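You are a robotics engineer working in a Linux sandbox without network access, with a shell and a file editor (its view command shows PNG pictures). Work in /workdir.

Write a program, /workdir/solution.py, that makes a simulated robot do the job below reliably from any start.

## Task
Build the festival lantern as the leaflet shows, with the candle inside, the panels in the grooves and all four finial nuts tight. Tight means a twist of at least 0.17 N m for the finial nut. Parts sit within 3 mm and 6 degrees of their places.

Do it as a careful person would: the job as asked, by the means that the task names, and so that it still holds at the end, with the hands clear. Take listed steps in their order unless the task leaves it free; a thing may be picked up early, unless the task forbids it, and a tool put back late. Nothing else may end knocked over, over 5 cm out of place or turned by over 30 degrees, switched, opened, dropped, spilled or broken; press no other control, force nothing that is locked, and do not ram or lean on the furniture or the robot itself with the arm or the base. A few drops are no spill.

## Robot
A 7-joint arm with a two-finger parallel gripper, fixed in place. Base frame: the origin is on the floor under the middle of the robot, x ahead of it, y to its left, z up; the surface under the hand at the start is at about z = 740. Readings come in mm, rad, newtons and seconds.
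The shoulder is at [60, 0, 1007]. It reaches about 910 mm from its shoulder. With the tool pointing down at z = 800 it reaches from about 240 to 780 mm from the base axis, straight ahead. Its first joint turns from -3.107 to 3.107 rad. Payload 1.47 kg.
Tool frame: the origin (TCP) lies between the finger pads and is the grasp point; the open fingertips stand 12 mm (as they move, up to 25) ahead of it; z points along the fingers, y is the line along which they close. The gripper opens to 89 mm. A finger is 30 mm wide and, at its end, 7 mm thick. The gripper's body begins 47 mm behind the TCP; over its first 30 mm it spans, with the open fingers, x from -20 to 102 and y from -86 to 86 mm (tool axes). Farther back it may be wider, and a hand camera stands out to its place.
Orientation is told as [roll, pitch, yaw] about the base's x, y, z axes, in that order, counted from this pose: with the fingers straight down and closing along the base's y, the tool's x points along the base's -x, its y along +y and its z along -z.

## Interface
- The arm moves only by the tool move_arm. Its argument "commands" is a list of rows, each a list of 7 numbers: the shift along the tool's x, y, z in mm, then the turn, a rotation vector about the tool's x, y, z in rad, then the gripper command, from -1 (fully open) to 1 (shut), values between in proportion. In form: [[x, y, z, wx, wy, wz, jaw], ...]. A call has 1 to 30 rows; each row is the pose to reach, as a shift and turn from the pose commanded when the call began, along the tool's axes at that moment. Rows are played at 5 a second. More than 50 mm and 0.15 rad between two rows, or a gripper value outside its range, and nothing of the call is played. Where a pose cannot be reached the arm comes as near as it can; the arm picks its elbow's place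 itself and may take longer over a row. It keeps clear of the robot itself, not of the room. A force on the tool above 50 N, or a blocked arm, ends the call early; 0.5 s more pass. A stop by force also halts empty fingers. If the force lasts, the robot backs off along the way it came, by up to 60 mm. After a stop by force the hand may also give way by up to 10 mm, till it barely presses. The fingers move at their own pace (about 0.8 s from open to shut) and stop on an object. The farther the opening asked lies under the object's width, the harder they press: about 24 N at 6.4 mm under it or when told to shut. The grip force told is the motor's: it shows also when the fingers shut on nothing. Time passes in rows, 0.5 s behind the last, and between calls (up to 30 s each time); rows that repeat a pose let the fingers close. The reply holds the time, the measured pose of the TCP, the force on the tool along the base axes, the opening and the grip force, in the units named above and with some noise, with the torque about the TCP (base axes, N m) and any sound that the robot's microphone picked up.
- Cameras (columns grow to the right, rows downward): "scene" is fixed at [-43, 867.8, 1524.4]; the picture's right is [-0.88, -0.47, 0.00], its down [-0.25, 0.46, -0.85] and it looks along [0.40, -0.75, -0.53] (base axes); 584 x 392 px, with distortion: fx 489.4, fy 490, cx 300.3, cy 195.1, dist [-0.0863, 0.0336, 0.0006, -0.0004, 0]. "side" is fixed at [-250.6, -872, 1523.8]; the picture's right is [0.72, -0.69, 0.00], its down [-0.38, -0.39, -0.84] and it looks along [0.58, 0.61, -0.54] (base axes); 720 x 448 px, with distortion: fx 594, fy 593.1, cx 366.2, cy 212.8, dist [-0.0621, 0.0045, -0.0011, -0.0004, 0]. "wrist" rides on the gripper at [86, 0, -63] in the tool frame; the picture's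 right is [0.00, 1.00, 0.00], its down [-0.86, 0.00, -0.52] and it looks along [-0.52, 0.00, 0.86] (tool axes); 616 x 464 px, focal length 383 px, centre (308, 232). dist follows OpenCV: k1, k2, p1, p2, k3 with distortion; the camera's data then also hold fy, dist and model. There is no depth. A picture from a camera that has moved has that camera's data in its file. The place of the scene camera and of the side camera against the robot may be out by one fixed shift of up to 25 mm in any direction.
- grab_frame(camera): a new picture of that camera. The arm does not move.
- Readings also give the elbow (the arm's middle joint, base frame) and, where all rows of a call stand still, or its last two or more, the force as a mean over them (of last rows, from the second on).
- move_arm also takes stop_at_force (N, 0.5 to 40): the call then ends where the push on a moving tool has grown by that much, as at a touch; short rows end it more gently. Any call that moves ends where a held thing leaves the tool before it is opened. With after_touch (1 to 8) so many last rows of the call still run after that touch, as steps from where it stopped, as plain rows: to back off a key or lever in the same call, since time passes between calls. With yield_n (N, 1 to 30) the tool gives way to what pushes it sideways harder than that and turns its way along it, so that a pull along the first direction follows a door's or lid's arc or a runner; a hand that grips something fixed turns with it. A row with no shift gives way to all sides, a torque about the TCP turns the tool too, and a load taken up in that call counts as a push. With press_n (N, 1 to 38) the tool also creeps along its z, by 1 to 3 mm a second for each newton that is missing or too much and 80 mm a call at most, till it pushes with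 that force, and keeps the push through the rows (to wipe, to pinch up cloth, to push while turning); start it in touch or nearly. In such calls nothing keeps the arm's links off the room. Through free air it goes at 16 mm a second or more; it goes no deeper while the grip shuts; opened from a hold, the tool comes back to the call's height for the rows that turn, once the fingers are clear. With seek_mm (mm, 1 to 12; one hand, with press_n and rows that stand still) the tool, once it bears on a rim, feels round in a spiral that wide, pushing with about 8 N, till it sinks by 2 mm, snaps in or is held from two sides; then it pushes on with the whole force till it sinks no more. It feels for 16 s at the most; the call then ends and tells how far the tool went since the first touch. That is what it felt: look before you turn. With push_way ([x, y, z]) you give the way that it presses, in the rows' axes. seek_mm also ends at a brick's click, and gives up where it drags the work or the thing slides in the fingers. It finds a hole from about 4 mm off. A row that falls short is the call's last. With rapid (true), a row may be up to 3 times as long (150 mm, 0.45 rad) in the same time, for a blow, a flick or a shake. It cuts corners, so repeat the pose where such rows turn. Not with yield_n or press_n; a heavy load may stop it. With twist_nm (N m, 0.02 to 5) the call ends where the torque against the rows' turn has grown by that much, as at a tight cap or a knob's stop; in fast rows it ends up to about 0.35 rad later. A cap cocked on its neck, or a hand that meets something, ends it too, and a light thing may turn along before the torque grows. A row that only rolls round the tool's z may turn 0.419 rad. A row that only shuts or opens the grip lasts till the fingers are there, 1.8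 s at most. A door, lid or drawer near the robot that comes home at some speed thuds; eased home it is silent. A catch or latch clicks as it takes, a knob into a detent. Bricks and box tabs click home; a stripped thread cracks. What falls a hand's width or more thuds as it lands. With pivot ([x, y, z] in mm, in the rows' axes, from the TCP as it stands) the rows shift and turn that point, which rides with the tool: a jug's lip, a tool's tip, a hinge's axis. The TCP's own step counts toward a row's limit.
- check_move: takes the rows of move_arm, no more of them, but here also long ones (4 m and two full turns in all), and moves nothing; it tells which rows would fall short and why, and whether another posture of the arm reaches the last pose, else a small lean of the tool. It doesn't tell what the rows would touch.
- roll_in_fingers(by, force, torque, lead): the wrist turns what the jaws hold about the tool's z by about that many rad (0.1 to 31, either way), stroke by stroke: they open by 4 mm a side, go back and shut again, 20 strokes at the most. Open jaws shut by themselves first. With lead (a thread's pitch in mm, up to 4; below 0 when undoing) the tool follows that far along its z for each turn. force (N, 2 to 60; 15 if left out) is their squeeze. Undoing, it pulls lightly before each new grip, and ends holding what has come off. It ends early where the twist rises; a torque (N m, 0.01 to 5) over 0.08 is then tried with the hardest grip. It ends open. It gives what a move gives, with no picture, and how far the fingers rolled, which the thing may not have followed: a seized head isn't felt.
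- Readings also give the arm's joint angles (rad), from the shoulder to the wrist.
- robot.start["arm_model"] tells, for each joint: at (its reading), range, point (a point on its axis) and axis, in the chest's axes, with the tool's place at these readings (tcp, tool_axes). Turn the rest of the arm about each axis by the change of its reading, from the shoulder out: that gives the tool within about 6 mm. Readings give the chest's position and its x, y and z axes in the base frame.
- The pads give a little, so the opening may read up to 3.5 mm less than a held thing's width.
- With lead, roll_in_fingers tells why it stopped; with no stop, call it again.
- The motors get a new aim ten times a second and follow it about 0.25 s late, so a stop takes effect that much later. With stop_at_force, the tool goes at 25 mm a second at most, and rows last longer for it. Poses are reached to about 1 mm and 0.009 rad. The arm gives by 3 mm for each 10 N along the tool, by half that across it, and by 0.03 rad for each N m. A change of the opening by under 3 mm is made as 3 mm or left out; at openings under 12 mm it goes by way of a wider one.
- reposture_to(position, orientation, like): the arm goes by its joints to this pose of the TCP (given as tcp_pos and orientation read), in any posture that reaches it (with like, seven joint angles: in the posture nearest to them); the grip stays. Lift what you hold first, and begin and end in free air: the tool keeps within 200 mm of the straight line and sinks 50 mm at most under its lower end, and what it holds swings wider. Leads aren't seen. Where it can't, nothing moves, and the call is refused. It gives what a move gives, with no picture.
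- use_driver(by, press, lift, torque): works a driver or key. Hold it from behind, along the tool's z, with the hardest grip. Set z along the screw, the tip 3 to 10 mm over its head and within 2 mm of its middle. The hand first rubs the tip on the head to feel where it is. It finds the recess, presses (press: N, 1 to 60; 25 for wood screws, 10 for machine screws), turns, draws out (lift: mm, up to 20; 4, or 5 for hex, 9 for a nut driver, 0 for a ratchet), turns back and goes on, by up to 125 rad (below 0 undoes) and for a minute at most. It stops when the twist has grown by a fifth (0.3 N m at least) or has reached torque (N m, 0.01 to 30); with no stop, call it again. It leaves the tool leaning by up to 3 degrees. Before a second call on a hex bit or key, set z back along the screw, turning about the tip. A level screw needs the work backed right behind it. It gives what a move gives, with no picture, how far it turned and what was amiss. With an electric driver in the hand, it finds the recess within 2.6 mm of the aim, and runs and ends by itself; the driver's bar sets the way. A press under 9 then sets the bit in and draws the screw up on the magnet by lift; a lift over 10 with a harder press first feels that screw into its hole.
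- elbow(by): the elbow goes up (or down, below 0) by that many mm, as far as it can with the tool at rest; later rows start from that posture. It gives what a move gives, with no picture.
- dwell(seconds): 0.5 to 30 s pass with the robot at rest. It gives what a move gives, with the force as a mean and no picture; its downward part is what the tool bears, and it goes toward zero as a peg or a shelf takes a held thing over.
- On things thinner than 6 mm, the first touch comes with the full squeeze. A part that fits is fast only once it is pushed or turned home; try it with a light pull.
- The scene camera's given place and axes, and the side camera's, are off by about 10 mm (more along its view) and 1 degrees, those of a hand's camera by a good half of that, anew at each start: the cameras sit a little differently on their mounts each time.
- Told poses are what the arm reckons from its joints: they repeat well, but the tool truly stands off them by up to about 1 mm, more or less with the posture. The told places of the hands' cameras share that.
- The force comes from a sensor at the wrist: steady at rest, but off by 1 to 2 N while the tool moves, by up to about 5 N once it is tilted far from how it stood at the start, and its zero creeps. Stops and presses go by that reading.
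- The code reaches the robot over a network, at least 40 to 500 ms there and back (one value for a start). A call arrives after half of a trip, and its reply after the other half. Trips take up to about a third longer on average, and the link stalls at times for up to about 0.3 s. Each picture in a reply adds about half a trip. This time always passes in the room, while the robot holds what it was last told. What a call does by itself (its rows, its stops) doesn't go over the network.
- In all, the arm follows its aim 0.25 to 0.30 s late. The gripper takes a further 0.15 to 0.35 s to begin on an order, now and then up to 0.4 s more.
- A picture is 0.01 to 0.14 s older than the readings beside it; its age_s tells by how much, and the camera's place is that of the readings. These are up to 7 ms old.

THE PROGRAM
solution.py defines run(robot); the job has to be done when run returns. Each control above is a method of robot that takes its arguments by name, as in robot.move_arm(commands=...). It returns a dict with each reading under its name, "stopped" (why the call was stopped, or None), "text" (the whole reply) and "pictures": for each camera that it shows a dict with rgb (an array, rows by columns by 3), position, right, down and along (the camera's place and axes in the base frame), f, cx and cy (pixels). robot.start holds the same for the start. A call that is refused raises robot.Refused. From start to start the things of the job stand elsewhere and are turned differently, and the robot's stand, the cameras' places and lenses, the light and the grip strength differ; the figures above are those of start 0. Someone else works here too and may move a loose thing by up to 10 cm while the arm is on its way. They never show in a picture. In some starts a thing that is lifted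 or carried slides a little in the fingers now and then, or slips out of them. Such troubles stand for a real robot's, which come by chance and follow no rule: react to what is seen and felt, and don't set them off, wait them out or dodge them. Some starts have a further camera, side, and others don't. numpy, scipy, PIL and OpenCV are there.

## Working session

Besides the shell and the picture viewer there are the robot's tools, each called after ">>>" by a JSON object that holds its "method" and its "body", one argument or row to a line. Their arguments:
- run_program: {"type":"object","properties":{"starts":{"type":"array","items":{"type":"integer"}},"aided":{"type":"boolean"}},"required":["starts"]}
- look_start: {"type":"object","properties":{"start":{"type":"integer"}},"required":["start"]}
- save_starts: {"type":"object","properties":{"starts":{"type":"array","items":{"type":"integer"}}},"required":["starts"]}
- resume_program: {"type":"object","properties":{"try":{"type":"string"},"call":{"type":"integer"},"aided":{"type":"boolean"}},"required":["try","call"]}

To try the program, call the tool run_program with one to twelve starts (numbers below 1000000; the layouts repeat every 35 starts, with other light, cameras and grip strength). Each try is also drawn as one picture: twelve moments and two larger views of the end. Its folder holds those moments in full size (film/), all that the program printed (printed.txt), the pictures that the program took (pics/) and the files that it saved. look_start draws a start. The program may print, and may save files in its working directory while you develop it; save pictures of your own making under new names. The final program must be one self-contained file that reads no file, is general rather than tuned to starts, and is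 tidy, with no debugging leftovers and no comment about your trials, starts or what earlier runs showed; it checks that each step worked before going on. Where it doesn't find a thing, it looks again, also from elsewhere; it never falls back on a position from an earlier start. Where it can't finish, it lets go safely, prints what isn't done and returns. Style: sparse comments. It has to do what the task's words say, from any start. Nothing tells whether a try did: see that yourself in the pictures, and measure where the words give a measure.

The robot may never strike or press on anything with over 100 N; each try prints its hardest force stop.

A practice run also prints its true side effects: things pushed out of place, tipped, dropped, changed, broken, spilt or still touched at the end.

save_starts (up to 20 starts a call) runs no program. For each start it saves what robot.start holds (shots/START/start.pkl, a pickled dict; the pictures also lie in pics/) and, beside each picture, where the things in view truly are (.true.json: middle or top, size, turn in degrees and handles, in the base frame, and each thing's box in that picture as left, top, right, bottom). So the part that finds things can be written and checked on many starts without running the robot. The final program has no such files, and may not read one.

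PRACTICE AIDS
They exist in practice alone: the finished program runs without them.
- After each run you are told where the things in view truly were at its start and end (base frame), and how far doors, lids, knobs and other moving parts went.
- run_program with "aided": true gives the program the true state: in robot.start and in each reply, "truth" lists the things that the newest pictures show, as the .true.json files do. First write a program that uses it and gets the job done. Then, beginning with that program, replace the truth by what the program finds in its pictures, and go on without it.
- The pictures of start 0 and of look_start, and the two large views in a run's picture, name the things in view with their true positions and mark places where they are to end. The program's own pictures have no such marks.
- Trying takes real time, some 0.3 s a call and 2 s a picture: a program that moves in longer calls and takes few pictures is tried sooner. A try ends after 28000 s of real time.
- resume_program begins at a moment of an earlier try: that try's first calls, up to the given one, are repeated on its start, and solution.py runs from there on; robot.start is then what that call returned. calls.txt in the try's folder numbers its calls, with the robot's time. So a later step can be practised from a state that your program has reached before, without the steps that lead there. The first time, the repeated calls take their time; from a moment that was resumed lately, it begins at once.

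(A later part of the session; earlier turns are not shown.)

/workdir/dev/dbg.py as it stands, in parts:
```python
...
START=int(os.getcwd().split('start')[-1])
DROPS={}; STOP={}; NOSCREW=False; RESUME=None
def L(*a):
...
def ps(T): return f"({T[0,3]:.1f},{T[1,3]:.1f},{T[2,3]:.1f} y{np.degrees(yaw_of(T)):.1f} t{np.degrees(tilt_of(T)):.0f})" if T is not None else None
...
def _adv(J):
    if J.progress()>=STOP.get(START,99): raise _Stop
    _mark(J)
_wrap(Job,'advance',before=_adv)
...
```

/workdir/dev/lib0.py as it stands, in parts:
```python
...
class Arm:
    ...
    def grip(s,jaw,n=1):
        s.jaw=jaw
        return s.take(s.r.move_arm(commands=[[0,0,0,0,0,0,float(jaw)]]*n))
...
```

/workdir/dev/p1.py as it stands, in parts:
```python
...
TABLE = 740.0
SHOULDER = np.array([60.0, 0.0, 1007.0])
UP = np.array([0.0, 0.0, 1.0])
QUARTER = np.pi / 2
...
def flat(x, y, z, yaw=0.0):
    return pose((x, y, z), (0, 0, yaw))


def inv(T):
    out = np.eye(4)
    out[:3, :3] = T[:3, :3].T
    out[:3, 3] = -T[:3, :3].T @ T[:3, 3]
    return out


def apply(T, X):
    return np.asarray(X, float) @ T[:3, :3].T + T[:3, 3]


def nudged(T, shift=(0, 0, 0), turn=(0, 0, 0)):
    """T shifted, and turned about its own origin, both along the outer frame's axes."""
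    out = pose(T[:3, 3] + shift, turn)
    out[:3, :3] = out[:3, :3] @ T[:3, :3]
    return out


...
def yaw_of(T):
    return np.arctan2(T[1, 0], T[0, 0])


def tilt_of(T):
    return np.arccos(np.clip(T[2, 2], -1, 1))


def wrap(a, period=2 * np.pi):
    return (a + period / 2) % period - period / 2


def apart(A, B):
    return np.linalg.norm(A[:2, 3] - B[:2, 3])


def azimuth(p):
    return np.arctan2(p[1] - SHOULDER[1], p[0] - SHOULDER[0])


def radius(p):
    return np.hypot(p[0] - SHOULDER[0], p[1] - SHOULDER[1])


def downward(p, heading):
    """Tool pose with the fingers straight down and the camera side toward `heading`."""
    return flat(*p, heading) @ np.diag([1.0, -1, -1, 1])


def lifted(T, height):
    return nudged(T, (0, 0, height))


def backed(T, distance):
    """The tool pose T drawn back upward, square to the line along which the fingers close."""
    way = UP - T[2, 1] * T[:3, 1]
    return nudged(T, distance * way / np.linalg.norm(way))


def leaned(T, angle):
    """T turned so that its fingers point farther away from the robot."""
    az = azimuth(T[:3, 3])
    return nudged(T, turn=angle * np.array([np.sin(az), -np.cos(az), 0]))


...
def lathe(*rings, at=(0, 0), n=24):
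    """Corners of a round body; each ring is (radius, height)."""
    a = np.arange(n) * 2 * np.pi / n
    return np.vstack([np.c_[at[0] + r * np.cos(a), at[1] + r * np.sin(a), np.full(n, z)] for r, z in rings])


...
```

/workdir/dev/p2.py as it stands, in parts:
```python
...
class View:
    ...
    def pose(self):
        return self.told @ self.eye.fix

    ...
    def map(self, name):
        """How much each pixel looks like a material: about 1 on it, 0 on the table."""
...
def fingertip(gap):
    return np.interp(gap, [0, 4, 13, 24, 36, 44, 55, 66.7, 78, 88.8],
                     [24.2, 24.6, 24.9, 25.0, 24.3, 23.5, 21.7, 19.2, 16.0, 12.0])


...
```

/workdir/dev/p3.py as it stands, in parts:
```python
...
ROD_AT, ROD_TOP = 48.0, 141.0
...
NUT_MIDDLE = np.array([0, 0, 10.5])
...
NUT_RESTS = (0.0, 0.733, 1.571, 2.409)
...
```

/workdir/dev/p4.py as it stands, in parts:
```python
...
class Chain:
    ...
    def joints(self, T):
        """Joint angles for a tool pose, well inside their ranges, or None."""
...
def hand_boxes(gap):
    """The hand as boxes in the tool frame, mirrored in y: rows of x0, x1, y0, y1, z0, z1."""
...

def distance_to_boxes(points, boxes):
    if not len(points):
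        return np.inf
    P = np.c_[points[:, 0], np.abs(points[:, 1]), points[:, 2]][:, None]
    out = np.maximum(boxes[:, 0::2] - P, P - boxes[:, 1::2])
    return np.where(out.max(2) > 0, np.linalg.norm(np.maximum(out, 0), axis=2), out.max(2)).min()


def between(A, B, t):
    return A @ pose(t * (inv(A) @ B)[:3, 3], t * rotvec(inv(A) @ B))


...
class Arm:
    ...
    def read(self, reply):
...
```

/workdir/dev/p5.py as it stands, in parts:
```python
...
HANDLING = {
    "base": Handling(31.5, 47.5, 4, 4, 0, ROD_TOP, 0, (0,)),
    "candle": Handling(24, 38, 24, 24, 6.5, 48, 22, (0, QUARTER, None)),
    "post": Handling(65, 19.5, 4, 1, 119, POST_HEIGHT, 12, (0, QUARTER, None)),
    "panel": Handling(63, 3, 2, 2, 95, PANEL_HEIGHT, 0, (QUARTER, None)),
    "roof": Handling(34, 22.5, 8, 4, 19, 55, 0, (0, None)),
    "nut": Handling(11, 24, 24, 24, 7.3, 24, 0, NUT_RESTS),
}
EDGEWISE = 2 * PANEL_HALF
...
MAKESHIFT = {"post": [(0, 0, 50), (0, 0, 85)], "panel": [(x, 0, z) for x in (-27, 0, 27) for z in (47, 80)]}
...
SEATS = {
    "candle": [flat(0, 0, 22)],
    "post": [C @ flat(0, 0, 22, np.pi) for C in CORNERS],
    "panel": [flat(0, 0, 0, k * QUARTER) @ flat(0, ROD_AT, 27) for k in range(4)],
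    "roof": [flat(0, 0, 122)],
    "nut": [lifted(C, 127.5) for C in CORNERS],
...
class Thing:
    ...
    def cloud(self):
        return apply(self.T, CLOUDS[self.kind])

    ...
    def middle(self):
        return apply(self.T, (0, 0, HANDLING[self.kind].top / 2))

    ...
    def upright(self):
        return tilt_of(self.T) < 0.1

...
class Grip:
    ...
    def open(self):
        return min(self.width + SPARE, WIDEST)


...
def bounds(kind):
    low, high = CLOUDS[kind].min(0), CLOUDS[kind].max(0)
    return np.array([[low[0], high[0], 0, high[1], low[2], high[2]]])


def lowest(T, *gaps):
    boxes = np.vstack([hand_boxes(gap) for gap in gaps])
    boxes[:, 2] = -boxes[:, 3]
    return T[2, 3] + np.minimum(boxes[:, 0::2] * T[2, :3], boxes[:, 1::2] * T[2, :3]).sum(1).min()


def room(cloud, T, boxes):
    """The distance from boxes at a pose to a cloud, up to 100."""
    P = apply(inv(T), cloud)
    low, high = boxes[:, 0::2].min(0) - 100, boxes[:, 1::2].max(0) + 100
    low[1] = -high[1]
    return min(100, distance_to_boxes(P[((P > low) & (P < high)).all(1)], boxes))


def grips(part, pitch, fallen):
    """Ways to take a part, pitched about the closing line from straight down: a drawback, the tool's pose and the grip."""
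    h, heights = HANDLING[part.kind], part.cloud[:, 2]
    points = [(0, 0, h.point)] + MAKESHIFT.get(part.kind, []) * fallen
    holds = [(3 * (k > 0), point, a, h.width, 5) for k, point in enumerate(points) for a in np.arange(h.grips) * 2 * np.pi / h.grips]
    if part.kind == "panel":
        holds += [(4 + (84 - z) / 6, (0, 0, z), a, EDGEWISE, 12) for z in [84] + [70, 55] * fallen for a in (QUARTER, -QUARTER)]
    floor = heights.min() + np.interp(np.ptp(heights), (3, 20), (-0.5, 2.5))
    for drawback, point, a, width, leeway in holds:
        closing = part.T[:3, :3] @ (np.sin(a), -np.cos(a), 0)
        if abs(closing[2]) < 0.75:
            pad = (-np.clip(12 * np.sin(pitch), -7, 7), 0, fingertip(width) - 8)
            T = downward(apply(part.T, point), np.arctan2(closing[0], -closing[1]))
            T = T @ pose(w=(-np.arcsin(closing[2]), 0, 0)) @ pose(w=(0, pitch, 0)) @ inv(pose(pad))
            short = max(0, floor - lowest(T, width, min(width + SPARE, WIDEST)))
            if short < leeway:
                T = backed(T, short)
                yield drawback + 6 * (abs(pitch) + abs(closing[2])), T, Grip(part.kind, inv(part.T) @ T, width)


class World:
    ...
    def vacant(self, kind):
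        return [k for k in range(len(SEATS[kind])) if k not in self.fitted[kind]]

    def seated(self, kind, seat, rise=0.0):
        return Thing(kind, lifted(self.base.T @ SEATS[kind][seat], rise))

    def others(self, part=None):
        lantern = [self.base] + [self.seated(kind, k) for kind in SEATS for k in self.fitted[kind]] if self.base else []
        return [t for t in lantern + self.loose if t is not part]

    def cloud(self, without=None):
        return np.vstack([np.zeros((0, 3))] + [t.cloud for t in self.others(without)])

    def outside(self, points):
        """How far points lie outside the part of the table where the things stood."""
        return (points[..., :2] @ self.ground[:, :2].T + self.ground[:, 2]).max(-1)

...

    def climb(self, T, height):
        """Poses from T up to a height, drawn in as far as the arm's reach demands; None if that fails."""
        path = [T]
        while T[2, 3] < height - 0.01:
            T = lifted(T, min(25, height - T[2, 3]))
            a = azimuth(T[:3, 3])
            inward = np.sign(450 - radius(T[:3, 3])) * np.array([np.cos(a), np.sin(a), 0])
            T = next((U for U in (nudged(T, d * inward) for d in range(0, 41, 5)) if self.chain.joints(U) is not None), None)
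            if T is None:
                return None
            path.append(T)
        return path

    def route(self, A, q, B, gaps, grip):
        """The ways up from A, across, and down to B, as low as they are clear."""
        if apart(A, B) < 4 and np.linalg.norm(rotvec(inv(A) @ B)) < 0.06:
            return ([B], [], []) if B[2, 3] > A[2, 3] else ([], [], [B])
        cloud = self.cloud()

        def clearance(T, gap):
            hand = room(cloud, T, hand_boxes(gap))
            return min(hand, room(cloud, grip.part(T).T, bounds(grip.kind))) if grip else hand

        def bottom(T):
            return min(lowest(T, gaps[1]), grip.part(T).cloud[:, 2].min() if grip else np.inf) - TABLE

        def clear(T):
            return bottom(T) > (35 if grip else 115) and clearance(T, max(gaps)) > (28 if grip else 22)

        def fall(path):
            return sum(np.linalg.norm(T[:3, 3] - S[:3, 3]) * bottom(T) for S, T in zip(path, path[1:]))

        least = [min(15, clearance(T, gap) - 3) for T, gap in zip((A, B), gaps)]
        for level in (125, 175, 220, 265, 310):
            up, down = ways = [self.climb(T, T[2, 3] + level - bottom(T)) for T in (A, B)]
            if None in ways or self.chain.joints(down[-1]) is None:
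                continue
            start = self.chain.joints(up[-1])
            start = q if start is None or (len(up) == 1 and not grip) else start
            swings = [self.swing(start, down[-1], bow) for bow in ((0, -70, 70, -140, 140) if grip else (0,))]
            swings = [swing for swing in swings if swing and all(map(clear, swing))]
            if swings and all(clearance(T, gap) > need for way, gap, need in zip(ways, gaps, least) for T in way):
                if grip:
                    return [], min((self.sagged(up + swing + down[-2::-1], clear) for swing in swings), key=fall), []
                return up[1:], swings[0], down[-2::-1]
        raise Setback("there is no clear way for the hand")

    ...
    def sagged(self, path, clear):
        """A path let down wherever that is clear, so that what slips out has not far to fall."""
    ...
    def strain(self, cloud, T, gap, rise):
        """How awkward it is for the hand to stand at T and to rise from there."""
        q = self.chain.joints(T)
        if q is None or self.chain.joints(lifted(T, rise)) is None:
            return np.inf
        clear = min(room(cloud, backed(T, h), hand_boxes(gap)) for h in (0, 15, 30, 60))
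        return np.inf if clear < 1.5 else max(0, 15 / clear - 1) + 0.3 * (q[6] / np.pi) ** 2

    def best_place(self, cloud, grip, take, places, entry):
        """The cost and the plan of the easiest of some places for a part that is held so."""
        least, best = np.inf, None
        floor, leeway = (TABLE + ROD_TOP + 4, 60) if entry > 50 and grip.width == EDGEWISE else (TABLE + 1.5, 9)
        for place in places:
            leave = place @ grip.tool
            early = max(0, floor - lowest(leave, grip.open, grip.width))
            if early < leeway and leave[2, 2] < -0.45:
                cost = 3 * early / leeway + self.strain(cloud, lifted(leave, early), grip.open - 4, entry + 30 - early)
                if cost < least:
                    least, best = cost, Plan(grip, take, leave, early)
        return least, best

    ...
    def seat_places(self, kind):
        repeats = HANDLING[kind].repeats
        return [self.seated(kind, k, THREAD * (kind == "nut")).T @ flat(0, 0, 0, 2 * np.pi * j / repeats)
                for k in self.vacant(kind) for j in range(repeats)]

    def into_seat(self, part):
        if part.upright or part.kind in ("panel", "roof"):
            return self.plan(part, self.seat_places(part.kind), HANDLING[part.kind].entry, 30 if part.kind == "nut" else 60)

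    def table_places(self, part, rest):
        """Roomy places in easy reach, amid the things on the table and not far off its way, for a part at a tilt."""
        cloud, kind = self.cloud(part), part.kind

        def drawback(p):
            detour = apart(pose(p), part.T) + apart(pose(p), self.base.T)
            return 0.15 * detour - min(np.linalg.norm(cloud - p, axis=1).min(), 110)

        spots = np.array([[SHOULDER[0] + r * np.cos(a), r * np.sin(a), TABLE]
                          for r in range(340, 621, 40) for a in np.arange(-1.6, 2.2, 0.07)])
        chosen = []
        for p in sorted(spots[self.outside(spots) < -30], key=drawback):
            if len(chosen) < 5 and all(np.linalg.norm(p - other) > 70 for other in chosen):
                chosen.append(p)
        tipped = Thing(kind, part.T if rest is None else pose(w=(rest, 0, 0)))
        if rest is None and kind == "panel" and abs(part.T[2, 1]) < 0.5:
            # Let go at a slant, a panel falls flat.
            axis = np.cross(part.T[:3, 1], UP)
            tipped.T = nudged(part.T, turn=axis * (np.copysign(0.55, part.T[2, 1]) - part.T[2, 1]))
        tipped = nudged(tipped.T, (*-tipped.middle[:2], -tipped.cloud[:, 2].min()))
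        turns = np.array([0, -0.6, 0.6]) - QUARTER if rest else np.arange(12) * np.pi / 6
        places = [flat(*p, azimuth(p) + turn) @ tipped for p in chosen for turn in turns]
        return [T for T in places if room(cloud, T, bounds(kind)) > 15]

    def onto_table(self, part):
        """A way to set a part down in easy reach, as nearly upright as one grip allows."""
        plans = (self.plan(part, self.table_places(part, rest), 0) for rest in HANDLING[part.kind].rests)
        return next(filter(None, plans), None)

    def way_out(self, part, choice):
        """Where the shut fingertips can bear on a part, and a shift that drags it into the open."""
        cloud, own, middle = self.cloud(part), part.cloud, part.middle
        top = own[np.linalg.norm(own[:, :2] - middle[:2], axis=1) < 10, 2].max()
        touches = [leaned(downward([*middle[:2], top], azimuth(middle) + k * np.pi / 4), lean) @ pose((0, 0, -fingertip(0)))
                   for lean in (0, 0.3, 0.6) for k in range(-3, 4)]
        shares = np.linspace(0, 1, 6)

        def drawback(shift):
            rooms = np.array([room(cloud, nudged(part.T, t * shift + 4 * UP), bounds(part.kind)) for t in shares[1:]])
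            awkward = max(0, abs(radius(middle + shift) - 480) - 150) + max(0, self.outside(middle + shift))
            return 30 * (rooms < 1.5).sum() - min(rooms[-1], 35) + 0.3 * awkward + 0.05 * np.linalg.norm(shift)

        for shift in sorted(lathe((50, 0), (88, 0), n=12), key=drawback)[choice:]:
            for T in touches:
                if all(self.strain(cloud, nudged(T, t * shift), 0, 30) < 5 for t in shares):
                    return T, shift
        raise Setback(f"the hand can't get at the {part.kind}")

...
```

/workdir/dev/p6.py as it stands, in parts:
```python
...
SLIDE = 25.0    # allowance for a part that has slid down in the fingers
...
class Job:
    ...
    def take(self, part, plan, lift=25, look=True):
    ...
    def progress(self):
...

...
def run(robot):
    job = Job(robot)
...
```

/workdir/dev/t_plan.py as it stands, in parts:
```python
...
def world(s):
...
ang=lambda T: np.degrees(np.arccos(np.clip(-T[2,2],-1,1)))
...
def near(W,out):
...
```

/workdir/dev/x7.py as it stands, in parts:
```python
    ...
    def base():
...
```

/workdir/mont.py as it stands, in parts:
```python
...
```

```bash
cd /workdir && cat > dev/t_flat.py <<'EOF'
exec(open('/workdir/dev/t_plan.py').read().split("if __name__")[0])
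def built(s):
    W=world(s); near(W,[])
    W.loose=[t for t in W.loose if t.kind not in('candle','post','panel')]
    W.fitted['candle']=[0]; W.fitted['post']=[0,1,2,3]; return W
if __name__=='__main__':
  W=built(7)
  P=Thing('panel',flat(500,0,741.5,0)@pose(w=(QUARTER,0,0)))
  G={}
  for p in range(-60,61,10):
    for d,T,g in grips(P,np.radians(p),False): G[(p,int(np.sign(g.tool[0,1])))]=g
  print({k:apply(g.tool,(0,0,fingertip(83))).round(0).tolist() for k,g in G.items() if abs(k[0])>=30})
  for s in map(int,sys.argv[1:]):
    W=built(s); out=[]
    for k in range(4):
        W.fitted['panel']=[j for j in range(4) if j!=k]; cloud=W.cloud()
        out.append(' '.join(f"{p}{'+' if sd>0 else '-'}" for (p,sd),g in G.items() if abs(p)>=30 and W.best_place(cloud,g,None,W.seat_places('panel'),95)[1]))
    print(s,f'r{radius(W.base.middle):.0f} a{np.degrees(wrap(yaw_of(W.base.T)-azimuth(W.base.middle),QUARTER)):.0f}',out)
  for (p,sd),g in G.items():
    if abs(p)>=30:
        ok={}
        for r in range(340,741,40):
            hs=[h for h in range(-180,180,30) if all(W.chain.joints(lifted(flat(60+r,0,741.5,np.radians(h)-QUARTER)@pose(w=(QUARTER,0,0))@pose((0,0,-47))@g.tool,z)) is not None for z in (0,30,60))]
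            ok[r]=len(hs)
        print(p,sd,ok)
EOF
python3 dev/t_flat.py 7 14 0 1 2 3 4 5 6 8 10 12
```

```text
{(-30, 1): [-0.0, 5.0, 93.0], (-30, -1): [-0.0, 5.0, 75.0], (30, 1): [0.0, 5.0, 75.0], (30, -1): [0.0, 5.0, 93.0], (40, 1): [0.0, 8.0, 73.0], (40, -1): [0.0, 8.0, 95.0], (50, 1): [0.0, 9.0, 73.0], (50, -1): [0.0, 9.0, 95.0], (60, 1): [0.0, 11.0, 74.0], (60, -1): [0.0, 11.0, 94.0]}
7 r558 a10 ['-30- 60+', '60+', '-30- 60+', '60+']
14 r566 a18 ['-30- 60+', '60+', '-30- 60+', '60+']
0 r498 a44 ['60+', '-30- 60+', '-30- 60+', '60+']
1 r604 a21 ['-30- 60+', '60+', '-30- 60+', '60+']
2 r584 a-40 ['60+', '-30- 60+', '60+', '-30- 60+']
3 r372 a5 ['-30- 60+', '60+', '-30- 60+', '60+']
4 r570 a-26 ['60+', '-30- 60+', '60+', '-30- 60+']
5 r549 a-15 ['60+', '-30- 60+', '60+', '-30- 60+']
6 r433 a17 ['-30- 60+', '60+', '-30- 60+', '60+']
8 r317 a-30 ['-30- 60+', '-30- 60+', '-30- 60+', '-30- 60+']
10 r506 a0 ['60+', '-30- 60+', '', '-30- 60+']
12 r457 a-23 ['-30- 60+', '-30- 60+', '-30- 60+', '60+']
-30 1 {340: 9, 380: 9, 420: 9, 460: 9, 500: 11, 540: 11, 580: 11, 620: 11, 660: 8, 700: 6, 740: 4}
-30 -1 {340: 9, 380: 9, 420: 9, 460: 9, 500: 9, 540: 11, 580: 8, 620: 6, 660: 6, 700: 4, 740: 4}
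30 1 {340: 8, 380: 8, 420: 8, 460: 8, 500: 8, 540: 10, 580: 8, 620: 6, 660: 6, 700: 4, 740: 4}
30 -1 {340: 8, 380: 8, 420: 8, 460: 8, 500: 10, 540: 10, 580: 10, 620: 10, 660: 8, 700: 7, 740: 5}
40 1 {340: 6, 380: 8, 420: 8, 460: 8, 500: 8, 540: 6, 580: 6, 620: 4, 660: 6, 700: 4, 740: 4}
40 -1 {340: 8, 380: 8, 420: 8, 460: 8, 500: 8, 540: 8, 580: 8, 620: 8, 660: 6, 700: 6, 740: 4}
50 1 {340: 6, 380: 8, 420: 8, 460: 8, 500: 6, 540: 6, 580: 4, 620: 4, 660: 4, 700: 2, 740: 2}
50 -1 {340: 6, 380: 8, 420: 8, 460: 8, 500: 8, 540: 8, 580: 6, 620: 4, 660: 4, 700: 2, 740: 4}
60 1 {340: 6, 380: 8, 420: 8, 460: 6, 500: 6, 540: 4, 580: 4, 620: 4, 660: 2, 700: 2, 740: 2}
60 -1 {340: 6, 380: 6, 420: 8, 460: 8, 500: 8, 540: 6, 580: 6, 620: 4, 660: 4, 700: 2, 740: 2}
```

```bash
cd /workdir && python3 - <<'EOF'
p='dev/p5.py'; s=open(p).read()
def rep(a,b):
    global s
    assert s.count(a)==1,a
    s=s.replace(a,b)
rep('''def lowest(T, *gaps):
    boxes = np.vstack([hand_boxes(gap) for gap in gaps])
''','''def lowest(T, *gaps, parts=slice(None)):
    boxes = np.vstack([hand_boxes(gap)[parts] for gap in gaps])
''')
rep('''        floor, leeway = (TABLE + ROD_TOP + 4, 60) if entry > 50 and grip.width == EDGEWISE else (TABLE + 1.5, 9)
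        for place in places:
            leave = place @ grip.tool
            early = max(0, floor - lowest(leave, grip.open, grip.width))
''','''        # Fingers on a panel's edges have to stay above the rods.
        over_rods = entry > 50 and grip.width == EDGEWISE
        floor, leeway, parts = (TABLE + ROD_TOP + 4, 60, slice(2)) if over_rods else (TABLE + 1.5, 9, slice(None))
        for place in places:
            leave = place @ grip.tool
            early = max(0, floor - lowest(leave, grip.open, grip.width, parts=parts))
''')
rep('''            if len(chosen) < 5 and''','''            if len(chosen) < (8 if rest else 5) and''')
rep('''        turns = np.array([0, -0.6, 0.6]) - QUARTER if rest else np.arange(12) * np.pi / 6
        places = [flat(*p, azimuth(p) + turn) @ tipped for p in chosen for turn in turns]
        return [T for T in places if room(cloud, T, bounds(kind)) > 15]
''','''        places = [flat(*p, azimuth(p) + turn) @ tipped for p in chosen for turn in np.arange(12) * np.pi / 6]
        places = [T for T in places if room(cloud, T, bounds(kind)) > 15]
        return self.promising(part, places) if rest and places else places

    def promising(self, part, places):
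        """Those of some places at which a lying part offers a grip that sets it upright."""
        cloud, kind = self.cloud(part), part.kind
        goals = (self.seat_places(kind), HANDLING[kind].entry) if kind == "panel" else (self.table_places(part, 0)[::2], 0)
        useful = [grip for pitch in np.radians(range(-60, 61, 10)) for _, _, grip in grips(Thing(kind, places[0]), pitch, False)
                  if self.best_place(cloud, grip, None, *goals)[1]]

        def serves(T, grip):
            return all(self.strain(cloud, nudged(T, turn=turn * UP) @ grip.tool, grip.open, 70) < 1.5 for turn in (-0.1, 0.1))

        return [T for T in places if any(serves(T, grip) for grip in useful)]
''')
open(p,'w').write(s)
p='dev/dbg.py'; s=open(p).read()
s=s.replace("DROPS={}; STOP={};","DROPS={}; STOP={}; CAP=2400; MISS=4; _T0=_time.time();")
s=s.replace("    if J.progress()>=STOP.get(START,99): raise _Stop\n","    if J.progress()>=STOP.get(START,99) or _time.time()-_T0>CAP or J.misses>=MISS: raise _Stop\n")
open(p,'w').write(s)
EOF
cat > dev/t_fall.py <<'EOF'
exec(open('/workdir/dev/t_plan.py').read().split("if __name__")[0])
def fallen(W,kind,rng,near_):
    while True:
        p=near_+np.r_[rng.normal(size=2)*90,0]; p[2]=TABLE
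        t=Thing(kind,flat(*p,rng.uniform(0,7))@pose(w=(rng.choice(NUT_RESTS[1:]) if kind=='nut' else QUARTER,0,0)),True); t.T=lifted(t.T,TABLE-t.cloud[:,2].min())
        if room(W.cloud(),t.T,bounds(kind))>1.5 and W.outside(t.middle)<20: return t
def recover(W,part):
    out=[]; W.loose.append(part)
    for turn in range(6):
        P=W.into_seat(part); seat=bool(P); h=HANDLING[part.kind]
        P=P or W.onto_table(part)
        if not P:
            try: T,sh=W.way_out(part,turn); part.T=nudged(part.T,sh); out.append('drag'); continue
            except Setback: out.append('STUCK'); break
        if W.climb(backed(P.take,30),P.take[2,3]+h.top-h.point+48) is None: out.append('NOCLIMB')
        else:
            try: B=W.climb(backed(P.take,30),P.take[2,3]+h.top-h.point+48)[-1]; A=downward([500,150,1100],0.3); W.route(A,W.chain.joints(A),B,(88,P.grip.open),None)
            except Setback: out.append('NOWAYTO')
        W.loose.remove(part); place=P.grip.part(P.leave)
        try: A=backed(P.take,25); W.route(A,W.chain.joints(A),lifted(P.leave,SLIDE+max(h.entry+5,TABLE+ROD_TOP-place.T[2,3]) if seat else 40),(P.grip.width,)*2,P.grip)
        except Setback: out.append('NOROUTE')
        out.append(f"{'seat' if seat else 't%.0f'%np.degrees(tilt_of(place.T))}:{ang(P.take):.0f}/{ang(P.leave):.0f}")
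        if seat: return out
        part=place; W.loose.append(part)
    W.loose.remove(part); return out+['FAIL']
if __name__=='__main__':
  kinds=sys.argv[1].split(',')
  for s in map(int,sys.argv[2:]):
    rng=np.random.default_rng(s+int(os.environ.get('S',0))); W=world(s); near(W,[]); res=[]; t0=time.time()
    for kind in SEATS:
        while W.vacant(kind):
            part=min((t for t in W.loose if t.kind==kind),key=lambda t:radius(t.middle)); W.loose.remove(part)
            if kind in kinds and len(W.vacant(kind)) in (1,4): res.append(kind[:2]+str(len(W.vacant(kind)))+' '+' '.join(recover(W,fallen(W,kind,rng,0.7*part.middle+0.3*W.base.middle))))
            W.fitted[kind].append(int(rng.choice(W.vacant(kind))))
    print(s,f'{time.time()-t0:.0f}s',' | '.join(res),flush=True)
EOF
(timeout 500 python3 dev/t_fall.py panel 7 14 0 1 2 3 4 5 6 8 9 11 13 15 16 17 > /tmp/a.txt 2>&1 &) ; timeout 500 python3 dev/t_fall.py candle,post,nut 10 12 7 14 0 1 2 3 4 5 > /tmp/b.txt 2>&1; sleep 5; cat /tmp/a.txt /tmp/b.txt
```

```text
7 10s pa4 seat:30/60 | pa1 t90:0/0 seat:30/60
14 14s pa4 seat:30/60 | pa1 t90:30/30 seat:50/40
0 16s pa4 t90:0/0 seat:30/60 | pa1 seat:40/50
1 8s pa4 seat:30/60 | pa1 seat:40/50
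2 9s pa4 seat:30/60 | pa1 drag drag drag drag drag drag FAIL
3 13s pa4 seat:30/60 | pa1 t90:0/0 seat:30/60
4 6s pa4 seat:30/60 | pa1 seat:30/60
5 25s pa4 seat:30/60 | pa1 drag t90:0/0 seat:50/40
6 17s pa4 seat:30/60 | pa1 t90:0/0 seat:30/60
8 15s pa4 seat:30/60 | pa1 t90:10/10 seat:40/50
9 17s pa4 t90:0/0 seat:30/60 | pa1 t90:0/0 seat:50/40
11 17s pa4 seat:30/60 | pa1 STUCK FAIL
13 23s pa4 drag t90:0/0 seat:30/60 | pa1 t90:0/0 seat:30/60
15 4s pa4 seat:30/60 | pa1 seat:40/50
16 20s pa4 t90:0/0 seat:30/60 | pa1 t90:0/0 seat:60/30
17 21s pa4 t90:0/0 seat:30/60 | pa1 t90:10/10 seat:40/50
10 92s ca1 t90:42/42 t0:30/60 seat:0/0 | po4 drag NOROUTE t0:30/60 seat:0/0 | po1 t90:0/0 t0:30/60 seat:0/0 | nu4 t0:0/42 seat:0/0 | nu1 NOWAYTO NOROUTE t0:22/21 seat:0/0
12 138s ca1 t90:20/20 t0:30/60 seat:0/0 | po4 t90:0/0 t0:30/60 seat:0/0 | po1 t0:30/60 seat:0/0 | nu4 t42:60/36 t0:10/32 seat:10/10 | nu1 t0:0/42 seat:0/0
7 195s ca1 t0:33/60 seat:0/0 | po4 t0:30/60 seat:0/0 | po1 t0:30/60 seat:0/0 | nu4 STUCK FAIL | nu1 t42:0/48 t0:0/42 seat:0/0
```

```bash
cd /workdir && python3 - <<'EOF'
p='dev/p5.py'; s=open(p).read()
a='''        useful = [grip for pitch in np.radians(range(-60, 61, 10)) for _, _, grip in grips(Thing(kind, places[0]), pitch, False)
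                  if self.best_place(cloud, grip, None, *goals)[1]]
'''
b='''        useful = [grip for pitch in np.radians(range(-60, 61, 10)) for _, T, grip in grips(Thing(kind, places[0]), pitch, False)
                  if abs(T[2, 1]) < 0.1 and self.best_place(cloud, grip, None, *goals)[1]]
'''
assert a in s; s=s.replace(a,b); open(p,'w').write(s)
EOF
cat > dev/t_map.py <<'EOF'
def topmap(W,extra=(),name='/tmp/map.png',c=None,half=450):
    im=np.full((900,900,3),255,np.uint8); c=np.array([400,200]) if c is None else c[:2]; k=450/half
    px=lambda X:((np.asarray(X)[...,:2]-c)*[k,-k]+450).astype(np.int32)
    for t in W.others():
        for B in t.bodies: cv2.polylines(im,[cv2.convexHull(px(B))],True,(0,0,255) if t.astray else (0,0,0))
    for B in extra: cv2.polylines(im,[cv2.convexHull(px(B))],True,(255,0,0))
    for r in (300,700): cv2.circle(im,tuple(px(SHOULDER).tolist()),int(r*k),(0,200,0))
    return im
EOF
cat > /tmp/t.py <<'EOF'
exec(open('/workdir/dev/t_fall.py').read().split("if __name__")[0]); exec(open('/workdir/dev/t_map.py').read())
ims=[]
for s,kinds,kk,n in ((2,['panel'],'panel',1),(11,['panel'],'panel',1),(7,['candle','post','nut'],'nut',4),(10,['candle','post','nut'],'nut',1)):
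    rng=np.random.default_rng(s); W=world(s); near(W,[])
    for kind in SEATS:
        while W.vacant(kind):
            part=min((t for t in W.loose if t.kind==kind),key=lambda t:radius(t.middle)); W.loose.remove(part)
            if kind in kinds and len(W.vacant(kind)) in (1,4):
                f=fallen(W,kind,rng,0.7*part.middle+0.3*W.base.middle)
                if kind==kk and len(W.vacant(kind))==n:
                    W.loose.append(f); im=topmap(W); print(s,ps(f.T),radius(f.middle),W.vacant(kind),len(W.table_places(f,QUARTER)),W.seated(kind,W.vacant(kind)[0]).middle); W.loose.remove(f); ims.append(cv2.resize(im,None,fx=.6,fy=.6,interpolation=cv2.INTER_AREA))
            W.fitted[kind].append(int(rng.choice(W.vacant(kind))))
cv2.imwrite('/tmp/m.png',np.vstack([np.hstack(ims[:2]),np.hstack(ims[2:])]))
EOF
python3 /tmp/t.py
```

```text
Traceback (most recent call last):
  File "/tmp/t.py", line 1, in <module>
    exec(open('/workdir/dev/t_fall.py').read().split("if __name__")[0]); exec(open('/workdir/dev/t_map.py').read())
    ~~~~^^^^^^^^^^^^^^^^^^^^^^^^^^^^^^^^^^^^^^^^^^^^^^^^^^^^^^^^^^^^^^^
  File "<string>", line 1
    exec(open('/workdir/dev/t_plan.py').read().split("
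                                                     ^
SyntaxError: unterminated string literal (detected at line 1)
```

View /tmp/m.png

```text
The path /tmp/m.png does not exist. Please provide a valid path.
```

```bash
cd /workdir && sed -i '1s/.*/exec(open("\/workdir\/dev\/t_fall.py").read().rsplit("if __name__",1)[0]); exec(open("\/workdir\/dev\/t_map.py").read())/' /tmp/t.py && python3 /tmp/t.py
```

```text
2 (729.3,409.0,741.5 y16.8 t90) 773.8870474116732 [2] 4 [390.73 436.66 814.  ]
11 (615.9,429.4,741.5 y-173.0 t90) 727.5204203267386 [2] 20 [499.98 373.05 814.  ]
7 (369.3,317.1,758.8 y-155.5 t138) 446.0002383552206 [0, 1, 2, 3] 10 [435.05 467.64 879.5 ]
10 (516.3,264.7,745.1 y29.0 t42) 527.4698846246287 [1] 14 [440.26 261.28 879.5 ]
```

View /tmp/m.png

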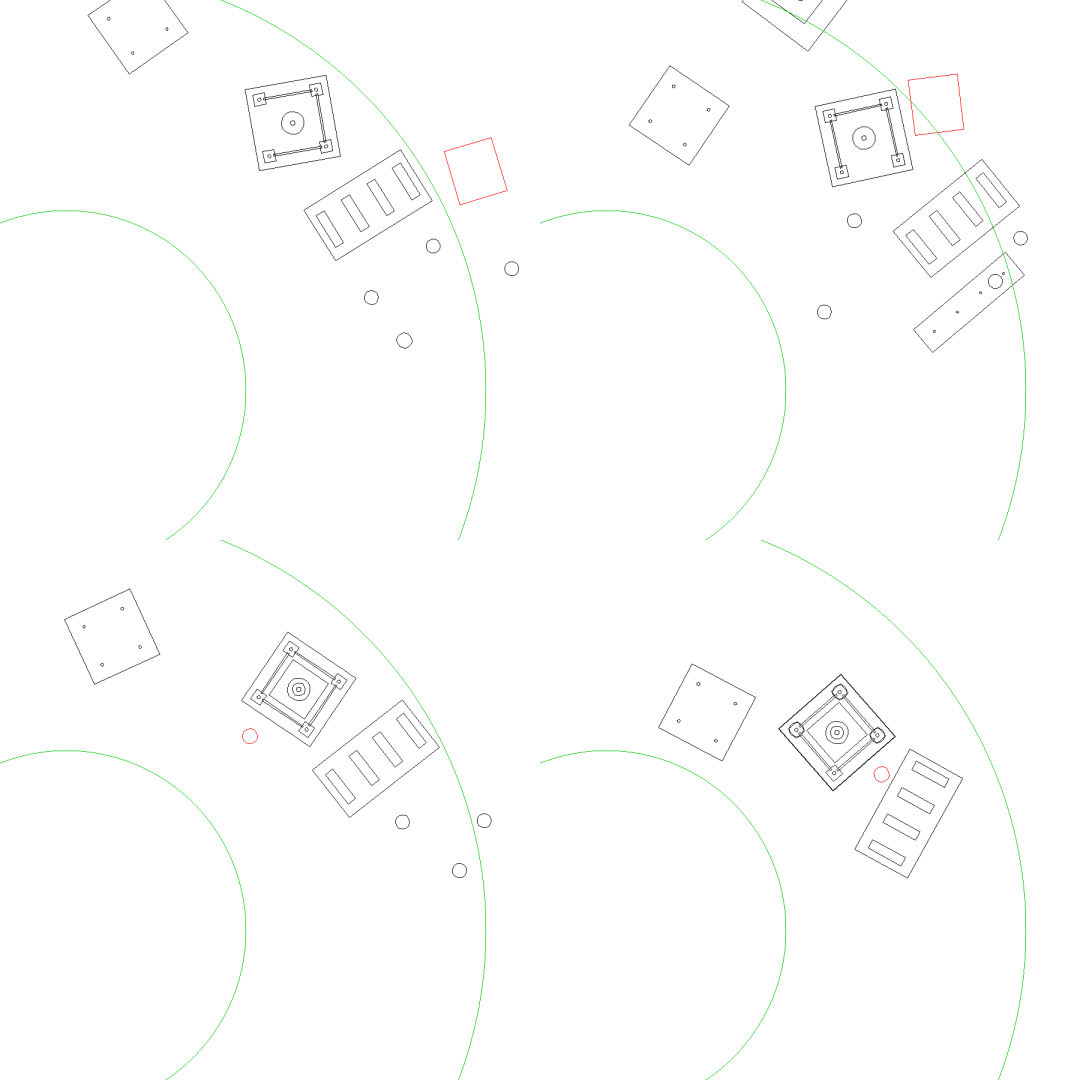

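```bash
cd /workdir && python3 - <<'EOF'
p='dev/p5.py'; s=open(p).read()
def rep(a,b):
    global s
    assert s.count(a)==1,a
    s=s.replace(a,b)
rep('''7.3, 24, 0, NUT_RESTS),''','''7.3, 24, 0, (0, *NUT_RESTS[1:3], None)),''')
old=s[s.index("    def climb(self, T, height):"):s.index("    def route(self, A, q, B, gaps, grip):")]
rep(old,'''    def climb(self, T, height, free=lambda T: True):
        """Poses from T up to a height, shifted aside where the reach or the room demands; None if that fails."""
        path = [T]
        while T[2, 3] < height - 0.01:
            T = lifted(T, min(25, height - T[2, 3]))
            a = azimuth(T[:3, 3])
            inward = np.sign(450 - radius(T[:3, 3])) * np.array([np.cos(a), np.sin(a), 0])
            shifts = [d * inward for d in range(0, 41, 5)] + list(lathe((8, 0), (16, 0), n=8))
            T = next((U for U in (nudged(T, d) for d in shifts) if self.chain.joints(U) is not None and free(U)), None)
            if T is None:
                return None
            path.append(T)
        return path

''')
rep('''        least = [min(15, clearance(T, gap) - 3) for T, gap in zip((A, B), gaps)]
        for level in (125, 175, 220, 265, 310):
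            up, down = ways = [self.climb(T, T[2, 3] + level - bottom(T)) for T in (A, B)]
            if None in ways or self.chain.joints(down[-1]) is None:
                continue
''','''        def rise(T, gap, level):
            least = min(15, clearance(T, gap) - 3)
            return self.climb(T, T[2, 3] + level - bottom(T), lambda U: clearance(U, gap) > least)

        for level in (125, 175, 220, 265, 310):
            up, down = rise(A, gaps[0], level), rise(B, gaps[1], level)
            if up is None or down is None or self.chain.joints(down[-1]) is None:
                continue
''')
rep('''            if swings and all(clearance(T, gap) > need for way, gap, need in zip(ways, gaps, least) for T in way):
                if grip:
                    return [], min((self.sagged(up + swing + down[-2::-1], clear) for swing in swings), key=fall), []
                return up[1:], swings[0], down[-2::-1]
''','''            if swings and grip:
                return [], min((self.sagged(up + swing + down[-2::-1], clear) for swing in swings), key=fall), []
            if swings:
                return up[1:], swings[0], down[-2::-1]
''')
open(p,'w').write(s)
EOF
cat > dev/t_nutfall.py <<'EOF'
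exec(open("/workdir/dev/t_fall.py").read().rsplit("if __name__",1)[0])
for s in map(int,sys.argv[1:]):
    rng=np.random.default_rng(s+int(os.environ.get('S',0))); W=world(s); near(W,[]); t0=time.time(); res=[]
    W.loose=[t for t in W.loose if t.kind not in('candle','post','panel','roof')]
    W.fitted=dict(candle=[0],post=[0,1,2,3],panel=[0,1,2,3],roof=[0],nut=[0,2])
    for i in range(4):
        while True:
            S=W.base.T@flat(0,0,0,i*QUARTER)@flat(69+rng.uniform(13,50),rng.uniform(-70,70),0,rng.uniform(0,7))
            t=Thing('nut',S@pose(w=(rng.choice(NUT_RESTS),0,0)),True); t.T=lifted(t.T,TABLE-t.cloud[:,2].min())
            if room(W.cloud(),t.T,bounds('nut'))>0.5: break
        loc=apply(inv(W.base.T),t.middle)
        res.append(f"d{np.abs(loc[:2]).max()-69:.0f} r{radius(t.middle):.0f} t{np.degrees(tilt_of(t.T)):.0f}: "+' '.join(recover(W,t)))
        W.loose=[x for x in W.loose if not(x.kind=='nut' and (x.astray or all(apart(x.T,o)>8 for o in tru(s,'finial nut'))))]
    print(s,f'{time.time()-t0:.0f}s',' | '.join(res),flush=True)
EOF
(timeout 400 python3 dev/t_nutfall.py 7 0 3 5 > /tmp/a.txt 2>&1 &) ; timeout 400 python3 dev/t_nutfall.py 10 12 2 1 > /tmp/b.txt 2>&1; sleep 5; cat /tmp/a.txt /tmp/b.txt
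```

```text
7 174s d30 r650 t138: STUCK FAIL | d24 r497 t0: seat:20/20 | d42 r462 t138: STUCK FAIL | d24 r557 t42: STUCK FAIL
0 109s d37 r556 t0: seat:10/10 | d43 r552 t0: seat:10/10 | d42 r430 t42: drag t0:10/41 seat:0/0 | d15 r474 t138: STUCK FAIL
3 97s d14 r454 t90: STUCK FAIL | d25 r348 t42: t0:60/19 seat:0/0 | d26 r277 t42: STUCK FAIL | d48 r462 t42: t0:22/21 seat:0/0
10 161s d43 r568 t90: drag t42:15/50 t0:0/42 seat:0/0 | d32 r408 t0: seat:20/20 | d44 r510 t0: seat:20/20 | d19 r594 t138: STUCK FAIL
12 73s d22 r566 t0: seat:20/20 | d26 r535 t0: seat:20/20 | d15 r361 t138: STUCK FAIL | d33 r373 t0: seat:20/20
2 133s d18 r503 t42: STUCK FAIL | d35 r686 t0: NOWAYTO seat:10/10 | d32 r645 t138: STUCK FAIL | d35 r534 t90: drag t42:15/50 t0:10/32 seat:0/0
```

```bash
cd /workdir && python3 - <<'EOF'
p='dev/p5.py'; s=open(p).read()
def rep(a,b):
    global s
    assert s.count(a)==1,a
    s=s.replace(a,b)
old=s[s.index("    points = [(0, 0, h.point)] + MAKESHIFT"):s.index("    floor = heights.min() + np.interp")]
rep(old,'''    points = [(0, 0, h.point)] + MAKESHIFT.get(part.kind, []) * fallen
    around = lathe((1, 0), n=h.grips) @ flat(0, 0, 0, QUARTER)[:3, :3]
    holds = [(3 * (k > 0), point, part.T[:3, :3] @ way, h.width, 5) for k, point in enumerate(points) for way in around]
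    if part.kind == "panel":
        holds += [(4 + (84 - z) / 6, (0, 0, z), side * part.T[:3, 0], EDGEWISE, 12) for z in [84] + [70, 55] * fallen for side in (1, -1)]
    if part.kind == "nut" and fallen:
        holds += [(15, NUT_MIDDLE, way, h.width, 5) for way in around]
''')
rep('''    for drawback, point, a, width, leeway in holds:
        closing = part.T[:3, :3] @ (np.sin(a), -np.cos(a), 0)
''','''    for drawback, point, closing, width, leeway in holds:
''')
old=s[s.index("        touches = [leaned(downward([*middle[:2], top]"):s.index("        shares = np.linspace(0, 1, 6)")]
rep(old,'''        touches = [nudged(downward([*middle[:2], top], azimuth(middle) + k * np.pi / 4), turn=lean) @ pose((0, 0, -fingertip(0)))
                   for lean in [(0, 0, 0), *lathe((0.3, 0), (0.6, 0), n=8)] for k in range(-3, 4)]
        touches = [T for T in touches if self.strain(cloud, T, 0, 45) < 5]
''')
rep('''                if all(self.strain(cloud, nudged(T, t * shift), 0, 30) < 5 for t in shares):''','''                if all(self.strain(cloud, nudged(T, t * shift), 0, 30) < 5 for t in shares[1:]):''')
open(p,'w').write(s)
EOF
python3 - <<'EOF'
exec(open('/workdir/dev/off.py').read())
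print(lathe((1,0),n=4)@flat(0,0,0,QUARTER)[:3,:3], [(round(np.sin(a),2),round(-np.cos(a),2)) for a in np.arange(4)*QUARTER])
EOF
(timeout 500 python3 dev/t_nutfall.py 7 0 3 5 > /tmp/a.txt 2>&1 &) ; timeout 500 python3 dev/t_nutfall.py 10 12 2 1 > /tmp/b.txt 2>&1; sleep 5; cat /tmp/a.txt /tmp/b.txt
```

```text
[[ 0. -1.  0.]
 [ 1.  0.  0.]
 [ 0.  1.  0.]
 [-1.  0.  0.]] [(np.float64(0.0), np.float64(-1.0)), (np.float64(1.0), np.float64(-0.0)), (np.float64(0.0), np.float64(1.0)), (np.float64(-1.0), np.float64(0.0))]
10 297s d43 r568 t90: t90:10/10 t0:60/30 seat:0/0 | d32 r408 t0: seat:20/20 | d44 r510 t0: seat:20/20 | d19 r594 t138: drag t138:10/10 t90:0/48 t0:60/30 seat:0/0
12 172s d22 r566 t0: seat:20/20 | d26 r535 t0: seat:20/20 | d15 r361 t138: drag t90:40/25 t0:60/30 seat:10/10 | d33 r373 t0: seat:20/20
```

```bash
cd /workdir && sed -i 's/    """The distance from boxes at a pose to a cloud, up to 100."""/    """The distance from boxes at a pose to a cloud, up to 35."""/; s/low, high = boxes\[:, 0::2\].min(0) - 100, boxes\[:, 1::2\].max(0) + 100/low, high = boxes[:, 0::2].min(0) - 35, boxes[:, 1::2].max(0) + 35/; s/return min(100, distance_to_boxes/return min(35, distance_to_boxes/; s/- min(rooms\[-1\], 35) +/- rooms[-1] +/' dev/p5.py && cat > /tmp/t.py <<'EOF'
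import cProfile,pstats,sys
sys.argv=['x','12']
cProfile.run("exec(open('/workdir/dev/t_nutfall.py').read())",'/tmp/prof')
pstats.Stats('/tmp/prof').sort_stats('cumtime').print_stats(22)
EOF
python3 /tmp/t.py | grep -v "^$" | cut -c1-140 | tail -26
```

```text
         13066008 function calls (13029097 primitive calls) in 79.476 seconds
   Ordered by: cumulative time
   List reduced from 2261 to 22 due to restriction <22>
   ncalls  tottime  percall  cumtime  percall filename:lineno(function)
    397/1    0.008    0.000   79.480   79.480 {built-in method builtins.exec}
        4    0.001    0.000   78.865   19.716 <string>:7(recover)
     5785    0.033    0.000   74.021    0.013 /workdir/dev/p5.py:418(strain)
107967/85944    0.049    0.000   64.181    0.001 {built-in method builtins.min}
    21520    3.847    0.000   63.972    0.003 /workdir/dev/p5.py:118(room)
    22895    0.149    0.000   62.979    0.003 /workdir/dev/p5.py:423(<genexpr>)
  371/370    0.000    0.000   61.667    0.167 {built-in method builtins.next}
        3    0.000    0.000   60.109   20.036 /workdir/dev/p5.py:501(onto_table)
       11    0.001    0.000   60.109    5.464 /workdir/dev/p5.py:503(<genexpr>)
    21520   12.465    0.001   54.172    0.003 /workdir/dev/p4.py:66(distance_to_boxes)
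       12    0.015    0.001   48.300    4.025 /workdir/dev/p5.py:441(plan)
   312774   43.766    0.000   43.766    0.000 {method 'reduce' of 'numpy.ufunc' objects}
   165143    0.097    0.000   33.149    0.000 {method 'max' of 'numpy.ndarray' objects}
     12/8    0.016    0.001   25.733    3.217 /workdir/dev/p5.py:465(table_places)
        4    0.002    0.001   25.164    6.291 /workdir/dev/p5.py:489(promising)
     1772    0.002    0.000   17.115    0.010 {built-in method builtins.all}
      435    0.001    0.000   16.615    0.038 {built-in method builtins.any}
     1758    0.002    0.000   16.614    0.009 /workdir/dev/p5.py:499(<genexpr>)
     1374    0.005    0.000   16.612    0.012 /workdir/dev/p5.py:496(serves)
     2979    0.011    0.000   16.606    0.006 /workdir/dev/p5.py:497(<genexpr>)
        7    0.001    0.000   13.931    1.990 /workdir/dev/p5.py:461(into_seat)
```

```bash
cd /workdir && grep -n "distance_to_boxes" dev/*.py | grep -v "^dev/old"; python3 - <<'EOF'
p='dev/p4.py'; s=open(p).read()
s=s[:s.index("def distance_to_boxes")]+s[s.index("def between(A, B, t):"):]
open(p,'w').write(s)
p='dev/p5.py'; s=open(p).read()
def rep(a,b):
    global s
    assert s.count(a)==1,a
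    s=s.replace(a,b)
old=s[s.index("def room(cloud, T, boxes):"):s.index("def grips(part, pitch, fallen):")]
rep(old,'''def room(cloud, T, boxes):
    """The distance from boxes at a pose to a cloud, up to 35; below 0 if they overlap."""
    P = inv(T)[:3, :3] @ cloud.T + inv(T)[:3, 3:]
    P[1] = np.abs(P[1])
    low, high = boxes.T[0::2, :, None], boxes.T[1::2, :, None]
    P = P[:, None, ((P > low.min(1) - 35) & (P < high.max(1) + 35)).all(0)]
    beyond = np.maximum(low - P, P - high)
    depth = beyond.max(0).min(initial=35)
    return depth if depth <= 0 else np.sqrt((np.maximum(beyond, 0) ** 2).sum(0).min(initial=35 ** 2))


''')
old=s[s.index("        q = self.chain.joints(T)\n        if q is None or self.chain.joints(lifted(T, rise))"):s.index("    def best_place(")]
rep(old,'''        clear = np.inf
        for height in (0, 60, 30, 15):
            clear = min(clear, room(cloud, backed(T, height), hand_boxes(gap)))
            if clear < 1.5:
                return np.inf
        q = self.chain.joints(T)
        if q is None or self.chain.joints(lifted(T, rise)) is None:
            return np.inf
        return max(0, 15 / clear - 1) + 0.3 * (q[6] / np.pi) ** 2

''')
open(p,'w').write(s)
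EOF
python3 /tmp/t.py | grep -v "^$" | cut -c1-140 | grep -E "seconds|room|joints|strain|forward|: "
```

```text
dev/p4.py:66:def distance_to_boxes(points, boxes):
dev/p5.py:123:    return min(35, distance_to_boxes(P[((P > low) & (P < high)).all(1)], boxes))
12 22s d22 r566 t0: seat:20/20 | d26 r535 t0: seat:20/20 | d15 r361 t138: drag t90:40/25 t0:60/30 seat:10/10 | d33 r373 t0: seat:20/20
         6623506 function calls (6606280 primitive calls) in 22.085 seconds
   Ordered by: cumulative time
     5785    0.130    0.000   18.178    0.003 /workdir/dev/p5.py:421(strain)
    16258    4.380    0.000   14.357    0.001 /workdir/dev/p5.py:118(room)
     4724    0.576    0.000    4.489    0.001 /workdir/dev/p4.py:37(joints)
    23772    1.530    0.000    2.006    0.000 /workdir/dev/p4.py:29(forward)
```

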